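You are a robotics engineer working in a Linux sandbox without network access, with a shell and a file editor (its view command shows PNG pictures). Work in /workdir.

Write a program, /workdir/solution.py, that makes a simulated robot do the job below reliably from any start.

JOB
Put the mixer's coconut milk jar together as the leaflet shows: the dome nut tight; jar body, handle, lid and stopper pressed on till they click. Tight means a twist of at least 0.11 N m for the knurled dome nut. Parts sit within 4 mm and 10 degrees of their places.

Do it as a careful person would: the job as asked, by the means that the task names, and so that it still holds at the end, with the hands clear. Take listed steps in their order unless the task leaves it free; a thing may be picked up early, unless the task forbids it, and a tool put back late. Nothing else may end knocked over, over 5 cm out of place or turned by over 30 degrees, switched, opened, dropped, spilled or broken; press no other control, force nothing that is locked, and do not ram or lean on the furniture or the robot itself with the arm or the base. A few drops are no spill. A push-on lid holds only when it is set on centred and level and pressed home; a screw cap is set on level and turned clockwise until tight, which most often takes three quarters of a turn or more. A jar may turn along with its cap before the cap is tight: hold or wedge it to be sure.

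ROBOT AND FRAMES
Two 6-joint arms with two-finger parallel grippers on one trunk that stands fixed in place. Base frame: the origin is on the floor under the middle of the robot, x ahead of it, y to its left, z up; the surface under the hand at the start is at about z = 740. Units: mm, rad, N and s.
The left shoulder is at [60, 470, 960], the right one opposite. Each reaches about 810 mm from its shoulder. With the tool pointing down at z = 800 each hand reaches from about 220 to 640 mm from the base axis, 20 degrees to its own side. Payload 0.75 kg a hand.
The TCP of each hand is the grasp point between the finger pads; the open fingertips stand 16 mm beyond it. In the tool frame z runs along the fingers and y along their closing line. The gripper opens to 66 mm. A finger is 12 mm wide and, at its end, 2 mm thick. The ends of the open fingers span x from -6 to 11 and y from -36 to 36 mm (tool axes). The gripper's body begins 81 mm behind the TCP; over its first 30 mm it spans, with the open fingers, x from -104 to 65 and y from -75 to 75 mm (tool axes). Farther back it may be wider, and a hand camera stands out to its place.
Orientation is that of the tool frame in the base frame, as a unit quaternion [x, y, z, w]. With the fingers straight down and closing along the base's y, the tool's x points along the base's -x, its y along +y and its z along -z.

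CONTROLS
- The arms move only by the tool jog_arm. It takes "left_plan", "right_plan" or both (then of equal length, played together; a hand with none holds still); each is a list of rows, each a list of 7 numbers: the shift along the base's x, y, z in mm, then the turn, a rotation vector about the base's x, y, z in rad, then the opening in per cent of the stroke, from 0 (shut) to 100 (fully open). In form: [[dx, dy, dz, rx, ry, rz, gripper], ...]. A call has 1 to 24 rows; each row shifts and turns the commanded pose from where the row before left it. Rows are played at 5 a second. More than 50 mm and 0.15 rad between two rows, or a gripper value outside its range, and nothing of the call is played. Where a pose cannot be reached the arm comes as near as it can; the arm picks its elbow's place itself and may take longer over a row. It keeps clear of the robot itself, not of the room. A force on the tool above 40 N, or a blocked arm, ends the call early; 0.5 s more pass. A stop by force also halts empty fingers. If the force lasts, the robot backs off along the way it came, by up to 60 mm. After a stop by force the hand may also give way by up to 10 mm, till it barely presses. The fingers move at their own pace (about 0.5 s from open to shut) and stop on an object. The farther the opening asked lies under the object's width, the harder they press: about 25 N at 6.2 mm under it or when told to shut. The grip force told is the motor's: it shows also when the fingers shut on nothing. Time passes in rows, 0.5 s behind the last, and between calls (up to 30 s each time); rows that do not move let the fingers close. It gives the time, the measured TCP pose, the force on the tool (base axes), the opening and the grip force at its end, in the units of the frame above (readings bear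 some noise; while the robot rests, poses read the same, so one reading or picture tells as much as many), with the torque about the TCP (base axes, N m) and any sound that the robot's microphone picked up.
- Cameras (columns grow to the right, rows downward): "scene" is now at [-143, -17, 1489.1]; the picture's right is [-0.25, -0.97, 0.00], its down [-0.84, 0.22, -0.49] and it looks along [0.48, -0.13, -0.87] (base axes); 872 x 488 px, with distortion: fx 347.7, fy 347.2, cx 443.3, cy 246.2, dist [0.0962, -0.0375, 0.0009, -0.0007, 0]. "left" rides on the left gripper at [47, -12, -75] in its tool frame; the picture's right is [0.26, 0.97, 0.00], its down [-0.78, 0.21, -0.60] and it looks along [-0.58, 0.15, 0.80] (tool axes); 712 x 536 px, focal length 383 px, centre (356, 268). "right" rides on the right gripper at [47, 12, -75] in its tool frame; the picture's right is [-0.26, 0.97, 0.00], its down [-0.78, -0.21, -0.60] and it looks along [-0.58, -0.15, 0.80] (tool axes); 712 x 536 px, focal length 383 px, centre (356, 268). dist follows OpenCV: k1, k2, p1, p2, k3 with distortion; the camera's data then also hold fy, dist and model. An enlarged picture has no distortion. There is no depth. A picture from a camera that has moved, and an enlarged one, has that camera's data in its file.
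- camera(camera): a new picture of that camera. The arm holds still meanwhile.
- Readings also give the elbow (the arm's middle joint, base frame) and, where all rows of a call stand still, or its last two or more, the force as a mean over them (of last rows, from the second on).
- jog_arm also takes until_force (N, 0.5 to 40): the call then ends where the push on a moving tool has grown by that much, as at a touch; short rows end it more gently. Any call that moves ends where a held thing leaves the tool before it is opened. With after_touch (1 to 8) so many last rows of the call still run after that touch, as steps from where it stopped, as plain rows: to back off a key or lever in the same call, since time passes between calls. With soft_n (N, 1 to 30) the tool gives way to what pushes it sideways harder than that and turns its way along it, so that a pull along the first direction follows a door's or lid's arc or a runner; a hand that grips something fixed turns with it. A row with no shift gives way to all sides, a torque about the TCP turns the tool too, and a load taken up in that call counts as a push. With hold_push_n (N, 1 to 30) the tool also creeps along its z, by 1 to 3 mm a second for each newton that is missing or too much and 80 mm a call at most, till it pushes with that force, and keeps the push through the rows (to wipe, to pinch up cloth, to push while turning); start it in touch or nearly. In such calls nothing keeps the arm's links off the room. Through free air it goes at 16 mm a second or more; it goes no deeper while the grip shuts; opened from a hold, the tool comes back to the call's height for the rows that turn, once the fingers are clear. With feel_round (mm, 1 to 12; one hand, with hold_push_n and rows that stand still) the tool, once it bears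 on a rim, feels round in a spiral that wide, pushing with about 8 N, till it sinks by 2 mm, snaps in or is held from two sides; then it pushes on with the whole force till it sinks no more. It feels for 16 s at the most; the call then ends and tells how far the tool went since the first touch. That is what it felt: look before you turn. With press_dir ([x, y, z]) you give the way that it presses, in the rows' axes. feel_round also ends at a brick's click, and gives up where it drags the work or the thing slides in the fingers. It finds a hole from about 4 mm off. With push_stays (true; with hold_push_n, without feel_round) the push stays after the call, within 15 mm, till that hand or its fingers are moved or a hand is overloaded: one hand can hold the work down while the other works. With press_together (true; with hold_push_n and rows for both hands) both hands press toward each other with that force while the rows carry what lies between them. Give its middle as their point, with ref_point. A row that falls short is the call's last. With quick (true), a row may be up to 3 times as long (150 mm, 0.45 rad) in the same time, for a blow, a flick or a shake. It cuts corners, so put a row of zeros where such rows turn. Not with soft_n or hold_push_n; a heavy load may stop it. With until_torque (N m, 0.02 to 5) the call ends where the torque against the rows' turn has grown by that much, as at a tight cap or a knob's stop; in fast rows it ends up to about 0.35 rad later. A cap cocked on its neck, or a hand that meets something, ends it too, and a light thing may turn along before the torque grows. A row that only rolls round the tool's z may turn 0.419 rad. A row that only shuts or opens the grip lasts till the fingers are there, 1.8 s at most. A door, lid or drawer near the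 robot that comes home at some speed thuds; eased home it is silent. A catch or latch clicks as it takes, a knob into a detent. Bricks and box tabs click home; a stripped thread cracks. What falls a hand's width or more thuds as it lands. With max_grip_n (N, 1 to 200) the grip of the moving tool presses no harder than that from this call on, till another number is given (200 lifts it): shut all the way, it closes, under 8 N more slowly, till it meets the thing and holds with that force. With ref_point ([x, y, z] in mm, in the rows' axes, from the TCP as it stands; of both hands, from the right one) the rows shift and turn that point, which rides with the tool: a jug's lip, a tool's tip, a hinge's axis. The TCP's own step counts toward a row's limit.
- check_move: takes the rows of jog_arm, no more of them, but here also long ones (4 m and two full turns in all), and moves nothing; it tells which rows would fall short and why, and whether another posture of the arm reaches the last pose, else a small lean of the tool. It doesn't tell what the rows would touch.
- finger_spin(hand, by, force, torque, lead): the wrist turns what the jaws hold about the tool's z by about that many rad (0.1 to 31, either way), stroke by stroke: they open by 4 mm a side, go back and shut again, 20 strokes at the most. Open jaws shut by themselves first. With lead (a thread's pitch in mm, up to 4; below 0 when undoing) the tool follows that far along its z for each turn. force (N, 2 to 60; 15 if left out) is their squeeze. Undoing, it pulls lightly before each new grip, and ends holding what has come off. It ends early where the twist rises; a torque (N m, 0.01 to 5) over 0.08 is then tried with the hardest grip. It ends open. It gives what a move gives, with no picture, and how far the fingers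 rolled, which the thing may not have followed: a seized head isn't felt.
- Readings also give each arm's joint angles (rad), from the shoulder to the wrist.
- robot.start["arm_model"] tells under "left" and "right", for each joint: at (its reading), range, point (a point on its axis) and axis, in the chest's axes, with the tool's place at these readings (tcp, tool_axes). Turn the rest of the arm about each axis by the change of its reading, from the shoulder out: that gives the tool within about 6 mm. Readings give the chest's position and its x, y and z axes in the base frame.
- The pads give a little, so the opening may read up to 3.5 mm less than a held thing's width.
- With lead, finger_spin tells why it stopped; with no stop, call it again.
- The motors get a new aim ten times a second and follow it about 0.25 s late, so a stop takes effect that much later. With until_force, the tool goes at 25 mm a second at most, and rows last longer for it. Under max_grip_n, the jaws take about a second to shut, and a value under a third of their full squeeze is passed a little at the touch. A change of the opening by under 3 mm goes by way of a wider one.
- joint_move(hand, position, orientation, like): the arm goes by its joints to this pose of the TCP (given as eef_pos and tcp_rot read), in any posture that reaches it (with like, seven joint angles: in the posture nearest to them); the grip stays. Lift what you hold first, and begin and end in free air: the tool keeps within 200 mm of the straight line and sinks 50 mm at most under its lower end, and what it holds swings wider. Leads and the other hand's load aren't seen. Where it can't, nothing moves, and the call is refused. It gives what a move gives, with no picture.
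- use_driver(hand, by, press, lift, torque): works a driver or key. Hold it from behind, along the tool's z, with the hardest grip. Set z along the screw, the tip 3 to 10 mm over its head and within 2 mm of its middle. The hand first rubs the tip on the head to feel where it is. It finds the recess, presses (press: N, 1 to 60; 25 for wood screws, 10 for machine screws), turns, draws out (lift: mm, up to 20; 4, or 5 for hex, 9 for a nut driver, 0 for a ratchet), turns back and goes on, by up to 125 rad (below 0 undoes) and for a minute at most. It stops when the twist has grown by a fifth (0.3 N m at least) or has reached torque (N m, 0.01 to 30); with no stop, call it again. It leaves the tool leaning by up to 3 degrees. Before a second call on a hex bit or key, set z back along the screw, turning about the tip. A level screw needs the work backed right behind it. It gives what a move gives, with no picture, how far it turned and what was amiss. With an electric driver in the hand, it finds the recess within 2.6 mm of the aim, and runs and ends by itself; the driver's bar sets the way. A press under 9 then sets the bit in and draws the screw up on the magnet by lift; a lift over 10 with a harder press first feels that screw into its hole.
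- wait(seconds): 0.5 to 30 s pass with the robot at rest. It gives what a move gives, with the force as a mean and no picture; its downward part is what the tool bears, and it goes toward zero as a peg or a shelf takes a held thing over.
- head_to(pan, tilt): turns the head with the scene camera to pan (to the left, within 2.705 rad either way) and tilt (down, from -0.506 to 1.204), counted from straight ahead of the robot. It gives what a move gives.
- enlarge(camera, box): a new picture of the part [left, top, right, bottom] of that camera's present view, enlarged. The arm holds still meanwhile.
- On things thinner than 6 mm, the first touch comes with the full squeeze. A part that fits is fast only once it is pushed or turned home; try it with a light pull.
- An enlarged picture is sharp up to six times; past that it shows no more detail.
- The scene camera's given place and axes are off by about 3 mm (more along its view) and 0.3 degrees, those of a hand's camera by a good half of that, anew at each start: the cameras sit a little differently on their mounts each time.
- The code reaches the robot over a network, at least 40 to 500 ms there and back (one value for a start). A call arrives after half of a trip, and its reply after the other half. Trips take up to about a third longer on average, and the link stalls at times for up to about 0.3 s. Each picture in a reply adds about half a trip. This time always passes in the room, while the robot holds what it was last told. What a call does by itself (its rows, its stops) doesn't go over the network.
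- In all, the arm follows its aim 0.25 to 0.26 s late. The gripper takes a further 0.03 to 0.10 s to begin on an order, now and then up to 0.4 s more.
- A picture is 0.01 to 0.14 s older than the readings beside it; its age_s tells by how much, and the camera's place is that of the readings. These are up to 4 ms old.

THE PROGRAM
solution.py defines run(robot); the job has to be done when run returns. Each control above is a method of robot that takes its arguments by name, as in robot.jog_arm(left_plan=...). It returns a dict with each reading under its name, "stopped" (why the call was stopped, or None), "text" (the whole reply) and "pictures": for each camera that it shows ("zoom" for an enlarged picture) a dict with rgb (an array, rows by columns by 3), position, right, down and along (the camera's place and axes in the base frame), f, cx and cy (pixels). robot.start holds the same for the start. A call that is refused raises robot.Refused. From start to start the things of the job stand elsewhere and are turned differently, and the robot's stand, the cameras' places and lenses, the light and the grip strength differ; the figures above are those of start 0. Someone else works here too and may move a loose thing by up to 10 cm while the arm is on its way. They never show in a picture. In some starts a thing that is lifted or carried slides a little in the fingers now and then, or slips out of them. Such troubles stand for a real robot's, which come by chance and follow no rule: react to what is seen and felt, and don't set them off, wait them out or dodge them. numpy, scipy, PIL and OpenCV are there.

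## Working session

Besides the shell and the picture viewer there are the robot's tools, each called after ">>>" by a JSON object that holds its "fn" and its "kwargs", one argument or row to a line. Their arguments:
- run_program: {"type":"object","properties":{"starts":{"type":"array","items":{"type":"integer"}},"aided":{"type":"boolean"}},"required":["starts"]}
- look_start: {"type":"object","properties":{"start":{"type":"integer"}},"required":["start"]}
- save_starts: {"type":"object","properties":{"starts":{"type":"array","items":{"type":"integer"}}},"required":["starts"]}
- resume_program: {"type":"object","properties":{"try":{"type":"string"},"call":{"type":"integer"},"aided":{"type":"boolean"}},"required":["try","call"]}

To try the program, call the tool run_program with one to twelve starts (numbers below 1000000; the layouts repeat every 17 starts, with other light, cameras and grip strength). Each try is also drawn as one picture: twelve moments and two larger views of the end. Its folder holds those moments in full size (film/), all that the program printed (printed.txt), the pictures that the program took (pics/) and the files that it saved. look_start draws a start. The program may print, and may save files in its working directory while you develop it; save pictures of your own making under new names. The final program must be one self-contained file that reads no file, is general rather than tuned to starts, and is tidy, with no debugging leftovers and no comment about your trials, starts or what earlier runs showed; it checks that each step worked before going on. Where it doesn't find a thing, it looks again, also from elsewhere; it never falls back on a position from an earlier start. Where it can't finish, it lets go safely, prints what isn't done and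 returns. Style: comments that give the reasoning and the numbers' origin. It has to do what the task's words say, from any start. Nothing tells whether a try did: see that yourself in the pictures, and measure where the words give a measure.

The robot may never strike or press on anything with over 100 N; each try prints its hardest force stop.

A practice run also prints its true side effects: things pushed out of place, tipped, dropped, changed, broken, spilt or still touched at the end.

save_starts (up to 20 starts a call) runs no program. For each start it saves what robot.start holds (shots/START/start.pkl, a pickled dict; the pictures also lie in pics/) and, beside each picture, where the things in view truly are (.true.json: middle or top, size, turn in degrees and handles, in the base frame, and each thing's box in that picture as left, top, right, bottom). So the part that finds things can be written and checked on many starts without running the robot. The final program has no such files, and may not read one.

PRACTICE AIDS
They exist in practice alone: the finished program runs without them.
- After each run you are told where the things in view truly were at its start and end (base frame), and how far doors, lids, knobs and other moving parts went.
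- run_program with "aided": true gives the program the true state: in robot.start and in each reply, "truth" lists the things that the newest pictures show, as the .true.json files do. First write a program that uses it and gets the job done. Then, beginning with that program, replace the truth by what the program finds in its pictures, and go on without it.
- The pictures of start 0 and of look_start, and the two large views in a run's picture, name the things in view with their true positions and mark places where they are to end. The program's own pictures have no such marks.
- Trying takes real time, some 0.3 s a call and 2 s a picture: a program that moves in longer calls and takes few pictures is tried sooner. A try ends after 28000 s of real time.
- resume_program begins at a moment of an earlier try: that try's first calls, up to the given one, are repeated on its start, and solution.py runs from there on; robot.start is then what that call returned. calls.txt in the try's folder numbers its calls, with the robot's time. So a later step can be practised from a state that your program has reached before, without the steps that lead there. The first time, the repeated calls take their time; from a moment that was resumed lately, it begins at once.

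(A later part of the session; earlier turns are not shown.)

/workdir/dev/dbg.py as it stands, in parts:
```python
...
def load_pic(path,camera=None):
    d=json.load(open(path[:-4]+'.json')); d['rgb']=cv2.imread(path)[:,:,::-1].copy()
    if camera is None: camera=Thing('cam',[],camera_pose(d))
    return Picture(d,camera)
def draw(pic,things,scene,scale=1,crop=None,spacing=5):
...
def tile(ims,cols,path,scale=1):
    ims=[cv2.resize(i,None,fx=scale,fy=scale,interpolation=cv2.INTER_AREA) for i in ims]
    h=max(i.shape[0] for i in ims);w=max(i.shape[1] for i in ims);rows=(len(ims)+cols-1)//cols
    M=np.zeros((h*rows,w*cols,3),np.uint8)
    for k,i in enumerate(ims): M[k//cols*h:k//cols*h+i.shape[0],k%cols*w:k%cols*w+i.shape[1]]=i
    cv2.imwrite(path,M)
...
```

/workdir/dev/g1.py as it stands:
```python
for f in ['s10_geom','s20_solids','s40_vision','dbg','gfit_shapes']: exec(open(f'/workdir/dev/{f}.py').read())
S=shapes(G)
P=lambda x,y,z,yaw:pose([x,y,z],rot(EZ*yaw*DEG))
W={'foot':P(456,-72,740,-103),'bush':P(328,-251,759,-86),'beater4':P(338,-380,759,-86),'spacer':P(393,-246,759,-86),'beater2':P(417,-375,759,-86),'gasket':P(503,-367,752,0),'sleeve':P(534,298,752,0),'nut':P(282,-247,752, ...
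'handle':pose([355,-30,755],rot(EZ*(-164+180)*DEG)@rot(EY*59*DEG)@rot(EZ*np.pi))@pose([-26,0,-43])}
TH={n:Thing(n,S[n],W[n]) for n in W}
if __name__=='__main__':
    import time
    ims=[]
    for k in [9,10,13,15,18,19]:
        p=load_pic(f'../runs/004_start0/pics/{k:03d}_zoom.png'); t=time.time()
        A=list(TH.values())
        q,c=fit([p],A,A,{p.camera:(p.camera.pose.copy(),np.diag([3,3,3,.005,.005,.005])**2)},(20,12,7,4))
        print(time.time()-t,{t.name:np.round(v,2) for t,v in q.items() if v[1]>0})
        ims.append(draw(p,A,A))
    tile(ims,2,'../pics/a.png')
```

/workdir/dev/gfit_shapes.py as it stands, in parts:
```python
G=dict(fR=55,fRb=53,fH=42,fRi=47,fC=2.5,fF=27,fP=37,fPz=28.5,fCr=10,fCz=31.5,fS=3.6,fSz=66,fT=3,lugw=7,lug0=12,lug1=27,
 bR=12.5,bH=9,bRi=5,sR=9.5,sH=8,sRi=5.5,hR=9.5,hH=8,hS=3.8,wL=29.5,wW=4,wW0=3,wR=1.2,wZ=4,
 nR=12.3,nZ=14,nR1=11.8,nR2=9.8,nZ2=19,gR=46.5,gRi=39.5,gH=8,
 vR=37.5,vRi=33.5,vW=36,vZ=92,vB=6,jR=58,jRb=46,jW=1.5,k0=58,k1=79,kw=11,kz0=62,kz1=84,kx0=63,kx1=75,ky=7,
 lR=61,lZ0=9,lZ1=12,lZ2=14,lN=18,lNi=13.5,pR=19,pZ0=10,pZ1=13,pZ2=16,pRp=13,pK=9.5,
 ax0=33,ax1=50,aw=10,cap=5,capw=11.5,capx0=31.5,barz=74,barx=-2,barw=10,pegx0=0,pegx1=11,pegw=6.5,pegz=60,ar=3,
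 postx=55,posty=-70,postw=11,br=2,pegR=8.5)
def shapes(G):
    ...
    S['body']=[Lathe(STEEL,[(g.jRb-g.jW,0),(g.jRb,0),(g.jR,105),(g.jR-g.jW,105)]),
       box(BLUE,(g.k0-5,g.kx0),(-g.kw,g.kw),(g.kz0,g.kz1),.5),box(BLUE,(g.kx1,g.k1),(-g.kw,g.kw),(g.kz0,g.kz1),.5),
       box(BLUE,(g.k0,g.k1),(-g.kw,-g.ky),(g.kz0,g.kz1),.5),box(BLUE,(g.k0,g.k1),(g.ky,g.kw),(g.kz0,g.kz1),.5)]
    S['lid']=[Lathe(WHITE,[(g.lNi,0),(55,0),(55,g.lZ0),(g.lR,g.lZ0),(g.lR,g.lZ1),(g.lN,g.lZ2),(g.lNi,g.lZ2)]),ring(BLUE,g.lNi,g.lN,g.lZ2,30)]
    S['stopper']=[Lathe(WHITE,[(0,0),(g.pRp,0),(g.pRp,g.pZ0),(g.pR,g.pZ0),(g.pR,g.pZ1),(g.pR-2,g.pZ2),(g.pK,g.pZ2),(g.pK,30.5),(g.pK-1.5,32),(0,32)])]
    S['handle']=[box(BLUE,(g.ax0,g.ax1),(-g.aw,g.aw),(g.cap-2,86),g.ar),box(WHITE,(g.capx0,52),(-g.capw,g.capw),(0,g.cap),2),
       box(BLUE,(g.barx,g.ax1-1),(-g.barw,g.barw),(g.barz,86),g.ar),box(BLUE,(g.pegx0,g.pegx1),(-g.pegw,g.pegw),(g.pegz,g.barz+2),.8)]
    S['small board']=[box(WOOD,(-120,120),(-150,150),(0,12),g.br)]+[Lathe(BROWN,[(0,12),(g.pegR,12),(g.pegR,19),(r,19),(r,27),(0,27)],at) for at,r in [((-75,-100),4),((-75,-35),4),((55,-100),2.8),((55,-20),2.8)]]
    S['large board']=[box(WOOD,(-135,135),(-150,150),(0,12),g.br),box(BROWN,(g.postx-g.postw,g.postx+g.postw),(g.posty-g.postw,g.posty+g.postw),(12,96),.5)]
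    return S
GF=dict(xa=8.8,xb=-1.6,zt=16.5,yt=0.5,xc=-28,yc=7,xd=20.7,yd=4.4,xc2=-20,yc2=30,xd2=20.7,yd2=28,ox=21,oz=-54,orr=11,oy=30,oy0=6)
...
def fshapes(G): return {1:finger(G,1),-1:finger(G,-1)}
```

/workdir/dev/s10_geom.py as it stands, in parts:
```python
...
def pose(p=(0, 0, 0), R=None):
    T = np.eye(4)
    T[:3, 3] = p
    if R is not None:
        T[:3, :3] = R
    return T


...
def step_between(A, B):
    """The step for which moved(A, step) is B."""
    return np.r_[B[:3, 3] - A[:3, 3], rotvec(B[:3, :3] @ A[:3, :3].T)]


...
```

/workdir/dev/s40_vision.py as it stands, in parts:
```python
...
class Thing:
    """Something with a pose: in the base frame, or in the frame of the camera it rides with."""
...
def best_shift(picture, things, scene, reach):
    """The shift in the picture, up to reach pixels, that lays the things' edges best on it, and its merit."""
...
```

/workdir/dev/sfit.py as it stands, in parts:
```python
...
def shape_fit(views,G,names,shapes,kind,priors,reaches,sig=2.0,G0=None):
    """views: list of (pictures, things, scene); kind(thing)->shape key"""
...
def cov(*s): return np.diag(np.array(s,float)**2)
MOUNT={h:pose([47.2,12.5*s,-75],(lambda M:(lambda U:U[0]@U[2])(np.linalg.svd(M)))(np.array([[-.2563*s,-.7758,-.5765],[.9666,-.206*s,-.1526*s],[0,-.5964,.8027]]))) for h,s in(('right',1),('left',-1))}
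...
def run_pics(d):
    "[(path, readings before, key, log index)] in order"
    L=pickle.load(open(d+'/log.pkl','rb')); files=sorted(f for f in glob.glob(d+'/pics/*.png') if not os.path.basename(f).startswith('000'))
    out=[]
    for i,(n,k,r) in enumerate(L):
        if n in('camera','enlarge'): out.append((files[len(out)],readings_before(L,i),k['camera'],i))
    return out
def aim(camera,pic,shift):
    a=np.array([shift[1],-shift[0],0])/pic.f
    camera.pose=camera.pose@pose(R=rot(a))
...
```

View /workdir/pics/a.png

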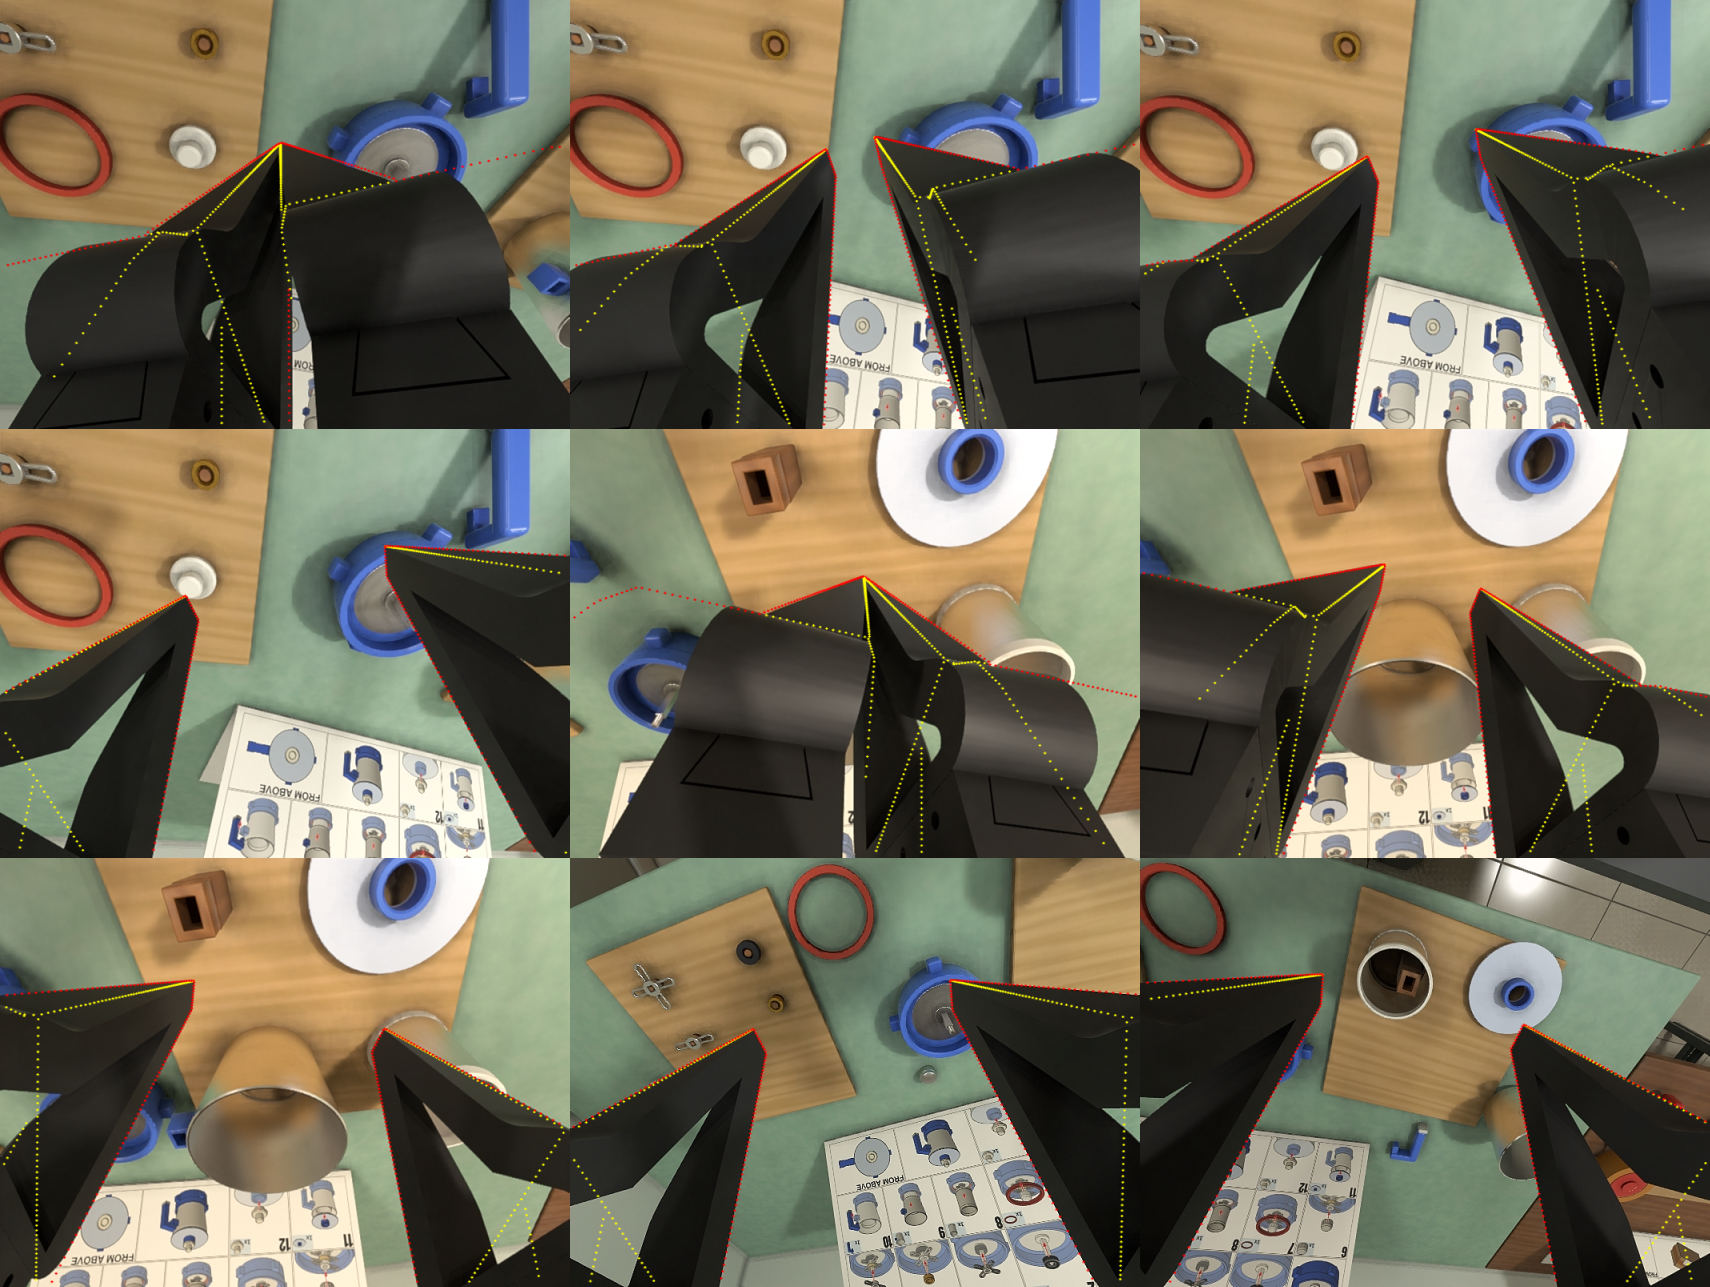

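```bash
cd /workdir/dev; sed -i 's/^GF=.*/GF=dict(xa=8.6,xb=-1.7,zt=16.7,yt=0.5,xc=-28.6,yc=7.3,xd=22,yd=4.7,xc2=-20,yc2=28,xd2=20.5,yd2=28.7,ox=19.3,oz=-55,orr=11.7,oy=25,oy0=7)/' gfit_shapes.py
sed -i 's/postx=55,posty=-70,postw=11/postx=55,posty=-90,postw=11,postw2=13/; s/g.posty-g.postw,g.posty+g.postw/g.posty-g.postw2,g.posty+g.postw2/' gfit_shapes.py
cat > g3.py <<'E'
exec(open('/workdir/dev/g1.py').read().split("if __name__")[0]); exec(open('/workdir/dev/sfit.py').read())
FS=fshapes(GF)
allshapes=lambda G:{**shapes(G),**FS}
views=[];pri={};info=[]
A=list(TH.values())
for t in A:
    pri[t]=(t.pose.copy(),cov(1,1,.05,.001,.001,.02) if t.name!='handle' else cov(2,2,2,.03,.03,.03))
cam=None
for k in range(9,21):
    p=load_pic(f'../runs/004_start0/pics/{k:03d}_zoom.png',cam); cam=p.camera; views.append(([p],A,A))
pri[cam]=(cam.pose.copy(),cov(3,3,3,.005,.005,.005))
fit([v[0][0] for v in views[:3]],A,A,{cam:pri[cam]},(20,12,7))
def mount_of(path,h,w):
    c=Thing('c',[],MOUNT[h].copy()); p=load_pic(path,c); F=[Thing(s,FS[s][:1],pose([0,s*w/2,0])) for s in(1,-1)]
    fit([p],F,F,{c:(c.pose.copy(),cov(1.5,1.5,1.5,.002,.002,.002))},(20,12,7,4,3)); return c.pose
mounts={h:mount_of(f'../runs/006_start0/pics/000_{h}.png',h,66) for h in MOUNT}
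R=run_pics('../runs/006_start0')
for (p1,r,h,i),(p2,_,_,_) in zip(R[::2],R[1::2]):
    a=load_pic(p1); c=a.camera; b=load_pic(p2,c); c0=c.pose.copy()
    F=[Thing(s,FS[s],inv(mounts[h])@pose([0,s*33,0]),c) for s in(1,-1)]
    sh,m=best_shift(a,A,A+F,50); aim(c,a,sh)
    pr={c:(c0,cov(10,10,10,.06,.06,.06))}
    q,_=fit([a],A,A+F,pr,(30,20,20,12,12,7,4))
    print(p1[-14:],sh,round(m,2),step_between(c0,c.pose)*[1,1,1,57.3,57.3,57.3],sum(v[0]*v[1] for v in q.values())/sum(v[1] for v in q.values()))
    pri.update(pr); views.append(([a,b],A,A+F))
names=[k for k in G if k not in('bH','sH','hH','gH','k0')]
shape_fit(views,G,names,allshapes,lambda t:t.name,pri,[12,12,7,7,7,4,4,4])
print({k:round(v,1) for k,v in G.items()})
for t in A: print(t.name,step_between(pri[t][0],t.pose)*[1,1,1,57.3,57.3,57.3])
pickle.dump((G,{t.name:t.pose for t in A},[v[0][0].camera.pose for v in views]),open('g3.pkl','wb'))
ims=[draw(v[0][1],v[1],v[2]) for v in views[12:]]
tile(ims[:9],3,'../pics/a.png',.9);tile([ims[i] for i in(10,13,15,16,17,18,19,20,21)],3,'../pics/b.png',.9)
E
time python3 g3.py
```

```text
/005_right.png [-7.14  0.  ] 0.35 [-2.36 -3.17 -0.39  1.8  -0.37 -1.35] 0.8485477893849486
/008_right.png [-3.57 -2.38] 0.34 [-2.98 -1.2  -3.18  2.2  -0.57 -2.4 ] 0.6085790526868833
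/014_right.png [ 19.05 -10.71] 0.33 [ 1.74 -2.54 -6.81  2.61  0.29 -2.91] 0.6480191109444738
/020_right.png [-8.33  8.33] 0.29 [-0.4  -0.49 -0.34  1.61 -0.58 -2.3 ] 0.880648242884597
/026_right.png [23.81 -8.33] 0.3 [ 0.78 -3.36 -0.35  0.81 -0.06 -3.23] 0.7832158432214108
/032_right.png [-3.57 -3.57] 0.44 [ 0.74  1.7  -0.36  0.3  -0.78 -2.51] 0.8701167636613192
/038_right.png [ 3.57 -8.33] 0.43 [-0.06  0.66 -1.05  0.67 -1.27 -2.46] 0.9298899442079999
/043_right.png [ 4.76 -8.33] 0.28 [ 2.36  2.12  0.01  0.35 -0.34 -2.81] 0.8711938482159671
/047_right.png [22.62 -7.14] 0.4 [-0.34 -2.   -0.13  0.64 -0.56 -3.29] 0.8751545669096135
/053_right.png [-5.95 -3.57] 0.25 [ 2.14 -1.03  1.46  2.02  0.55 -2.36] 0.7781933192216265
/059_right.png [15.48 -9.52] 0.31 [ 1.63 -0.28  0.24  1.15 -0.34 -3.13] 0.7834389690335547
/065_right.png [-7.14 -2.38] 0.3 [ 0.38  2.69  0.84  0.7  -0.1  -2.4 ] 0.8328541911297603
/071_right.png [-1.19 -1.19] 0.33 [ 1.26  2.56  4.33  0.97  0.9  -2.64] 0.8306721386561721
/077_right.png [20.24 -2.38] 0.38 [-0.86 -0.65 -0.76  0.6   0.36 -3.19] 0.652321187438501
/083_right.png [-10.71   4.76] 0.31 [-0.56 -1.6   1.77  1.68  0.99 -0.93] 0.7508818905294812
/089_right.png [ 14.29 -13.1 ] 0.33 [-0.2  -1.41 -0.39  1.84  0.67 -3.01] 0.5599002752800996
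s/096_left.png [-15.48  -2.38] 0.37 [-1.56 -4.03  5.24  2.79 -0.77  0.04] 0.8333203743291212
s/102_left.png [11.9  -5.95] 0.34 [-4.37 -2.53  2.13 -0.1  -0.82 -0.79] 0.6576673005885774
s/108_left.png [-11.9   -2.38] 0.35 [ 0.09 -4.95  7.15  2.44 -0.19  0.35] 0.9052908883581494
s/114_left.png [-10.71  10.71] 0.27 [-2.58 -3.    4.75  2.38 -0.4   1.46] 0.7920962666517007
s/118_left.png [-13.1   0. ] 0.37 [-2.37 -2.46  2.95  2.28 -1.    0.86] 0.6811473721642409
s/124_left.png [-8.33  4.76] 0.43 [-3.25  2.78 -0.33  1.31 -1.23  0.29] 0.7524170323383245
reach 12 rms 1.737684306490021 w 13986.797546183168
reach 12 rms 1.2922364774305772 w 16085.492220356935
reach 7 rms 0.8119078852780889 w 15215.110753117042
reach 7 rms 0.7864312399303576 w 14587.002800281798
reach 7 rms 0.8099147016116368 w 15323.613994646284
reach 4 rms 0.5574210230128396 w 13016.962573903525
reach 4 rms 0.5438501648492918 w 13132.069586302257
reach 4 rms 0.5358241036154929 w 13188.071310134108
fR=54.67(0.07), fRb=51.82(0.10), fH=46.01(0.15), fRi=47.17(0.09), fC=0.71(0.13), fF=30.09(0.27), fP=37.00(2.00), fPz=28.51(2.00), fCr=10.65(0.25), fCz=33.49(0.43), fS=3.41(0.08), fSz=66.34(0.45), fT=2.94(0.08), lugw=7.71(0.14), lug0=12.55(0.22), lug1=29.30(0.26), bR=12.30(0.03), bRi=5.31(0.07), sR=9.35(0.04), sRi=5.42(0.08), hR=9.24(0.06), hS=3.80(2.00), wL=29.85(0.13), wW=4.19(0.07), wW0=3.06(0.07), wR=1.54(0.03), wZ=4.05(0.11), nR=12.19(0.10), nZ=12.23(0.75), nR1=11.80(2.00), nR2=11.05(0.06), nZ2=16.99(0.16), gR=46.19(0.06), gRi=39.17(0.06), vR=37.19(0.08), vRi=33.96(0.09), vW=36.50(0.19), vZ=88.43(0.22), vB=1.26(0.33), jR=58.41(0.11), jRb=44.59(0.18), jW=1.16(0.13), k1=79.32(0.19), kw=10.70(0.17), kz0=66.15(0.34), kz1=85.75(0.35), kx0=64.99(0.30), kx1=75.75(0.26), ky=7.26(0.17), lR=61.06(0.09), lZ0=8.73(0.26), lZ1=11.84(0.19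), lZ2=12.80(0.26), lN=18.83(0.09), lNi=13.28(0.14), pR=19.05(0.05), pZ0=10.40(0.13), pZ1=14.00(0.17), pZ2=16.17(0.14), pRp=11.35(0.21), pK=9.79(0.10), ax0=35.45(0.58), ax1=51.20(0.48), aw=10.86(0.09), cap=5.76(1.31), capw=10.67(0.53), capx0=31.64(1.92), barz=71.65(0.38), barx=-0.42(0.78), barw=10.27(0.42), pegx0=1.32(0.61), pegx1=10.88(0.53), pegw=6.97(0.28), pegz=59.52(1.27), ar=6.16(0.66), postx=57.58(0.95), posty=-85.36(0.25), postw=13.00(0.94), postw2=12.51(0.19), br=2.68(0.16), pegR=8.30(0.08)
{'fR': 54.7, 'fRb': 51.8, 'fH': 46.0, 'fRi': 47.2, 'fC': 0.7, 'fF': 30.1, 'fP': 37.0, 'fPz': 28.5, 'fCr': 10.6, 'fCz': 33.5, 'fS': 3.4, 'fSz': 66.3, 'fT': 2.9, 'lugw': 7.7, 'lug0': 12.6, 'lug1': 29.3, 'bR': 12.3, 'bH': 9, 'bRi': 5.3, 'sR': 9.3, 'sH': 8, 'sRi': 5.4, 'hR': 9.2, 'hH': 8, 'hS': 3.8, 'wL': 29.9, 'wW': 4.2, 'wW0': 3.1, 'wR': 1.5, 'wZ': 4.0, 'nR': 12.2, 'nZ': 12.2, 'nR1': 11.8, 'nR2': 11.0, 'nZ2': 17.0, 'gR': 46.2, 'gRi': 39.2, 'gH': 8, 'vR': 37.2, 'vRi': 34.0, 'vW': 36.5, 'vZ': 88.4, 'vB': 1.3, 'jR': 58.4, 'jRb': 44.6, 'jW': 1.2, 'k0': 58, 'k1': 79.3, 'kw': 10.7, 'kz0': 66.1, 'kz1': 85.7, 'kx0': 65.0, 'kx1': 75.8, 'ky': 7.3, 'lR': 61.1, 'lZ0': 8.7, 'lZ1': 11.8, 'lZ2': 12.8, 'lN': 18.8, 'lNi': 13.3, 'pR': 19.1, 'pZ0': 10.4, 'pZ1': 14.0, 'pZ2': 16.2, 'pRp': 11.4, 'pK': 9.8, 'ax0': 35.5, 'ax1': 51.2, 'aw': 10.9, 'cap': 5.8, 'capw': 10.7, 'capx0': 31.6, 'barz': 71.6, 'barx': -0.4, 'barw': 10.3, 'pegx0': 1.3, 'pegx1': 10.9, 'pegw': 7.0, 'pegz': 59.5, 'ar': 6.2, 'postx': 57.6, 'posty': -85.4, 'postw': 13.0, 'postw2': 12.5, 'br': 2.7, 'pegR': 8.3}
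foot [ 0.09  0.19  0.02  0.   -0.01  0.06]
bush [ 0.08  0.2  -0.02 -0.   -0.   -0.05]
beater4 [-0.45 -0.57  0.    0.    0.    0.11]
spacer [-0.18 -0.18 -0.02 -0.   -0.    0.01]
beater2 [ 0.44  0.1  -0.    0.    0.    0.11]
gasket [ 0.1  -0.55  0.   -0.    0.01 -0.23]
sleeve [-0.24  1.05 -0.   -0.01 -0.01 -0.71]
nut [-0.27  0.01  0.01 -0.   -0.    0.05]
body [ 0.23  0.42 -0.01 -0.01 -0.02 -0.29]
lid [-0.15  0.33 -0.   -0.01 -0.02 -0.15]
stopper [-0.32 -0.28  0.   -0.   -0.    0.04]
small board [ 0.37 -0.5   0.02 -0.03  0.02  0.1 ]
large board [-0.15  0.19  0.01  0.02  0.06 -0.41]
handle [ 0.7   0.11 -0.22 -0.05 -0.09  0.39]
real	3m47.114s
user	4m22.937s
sys	0m2.435s
```

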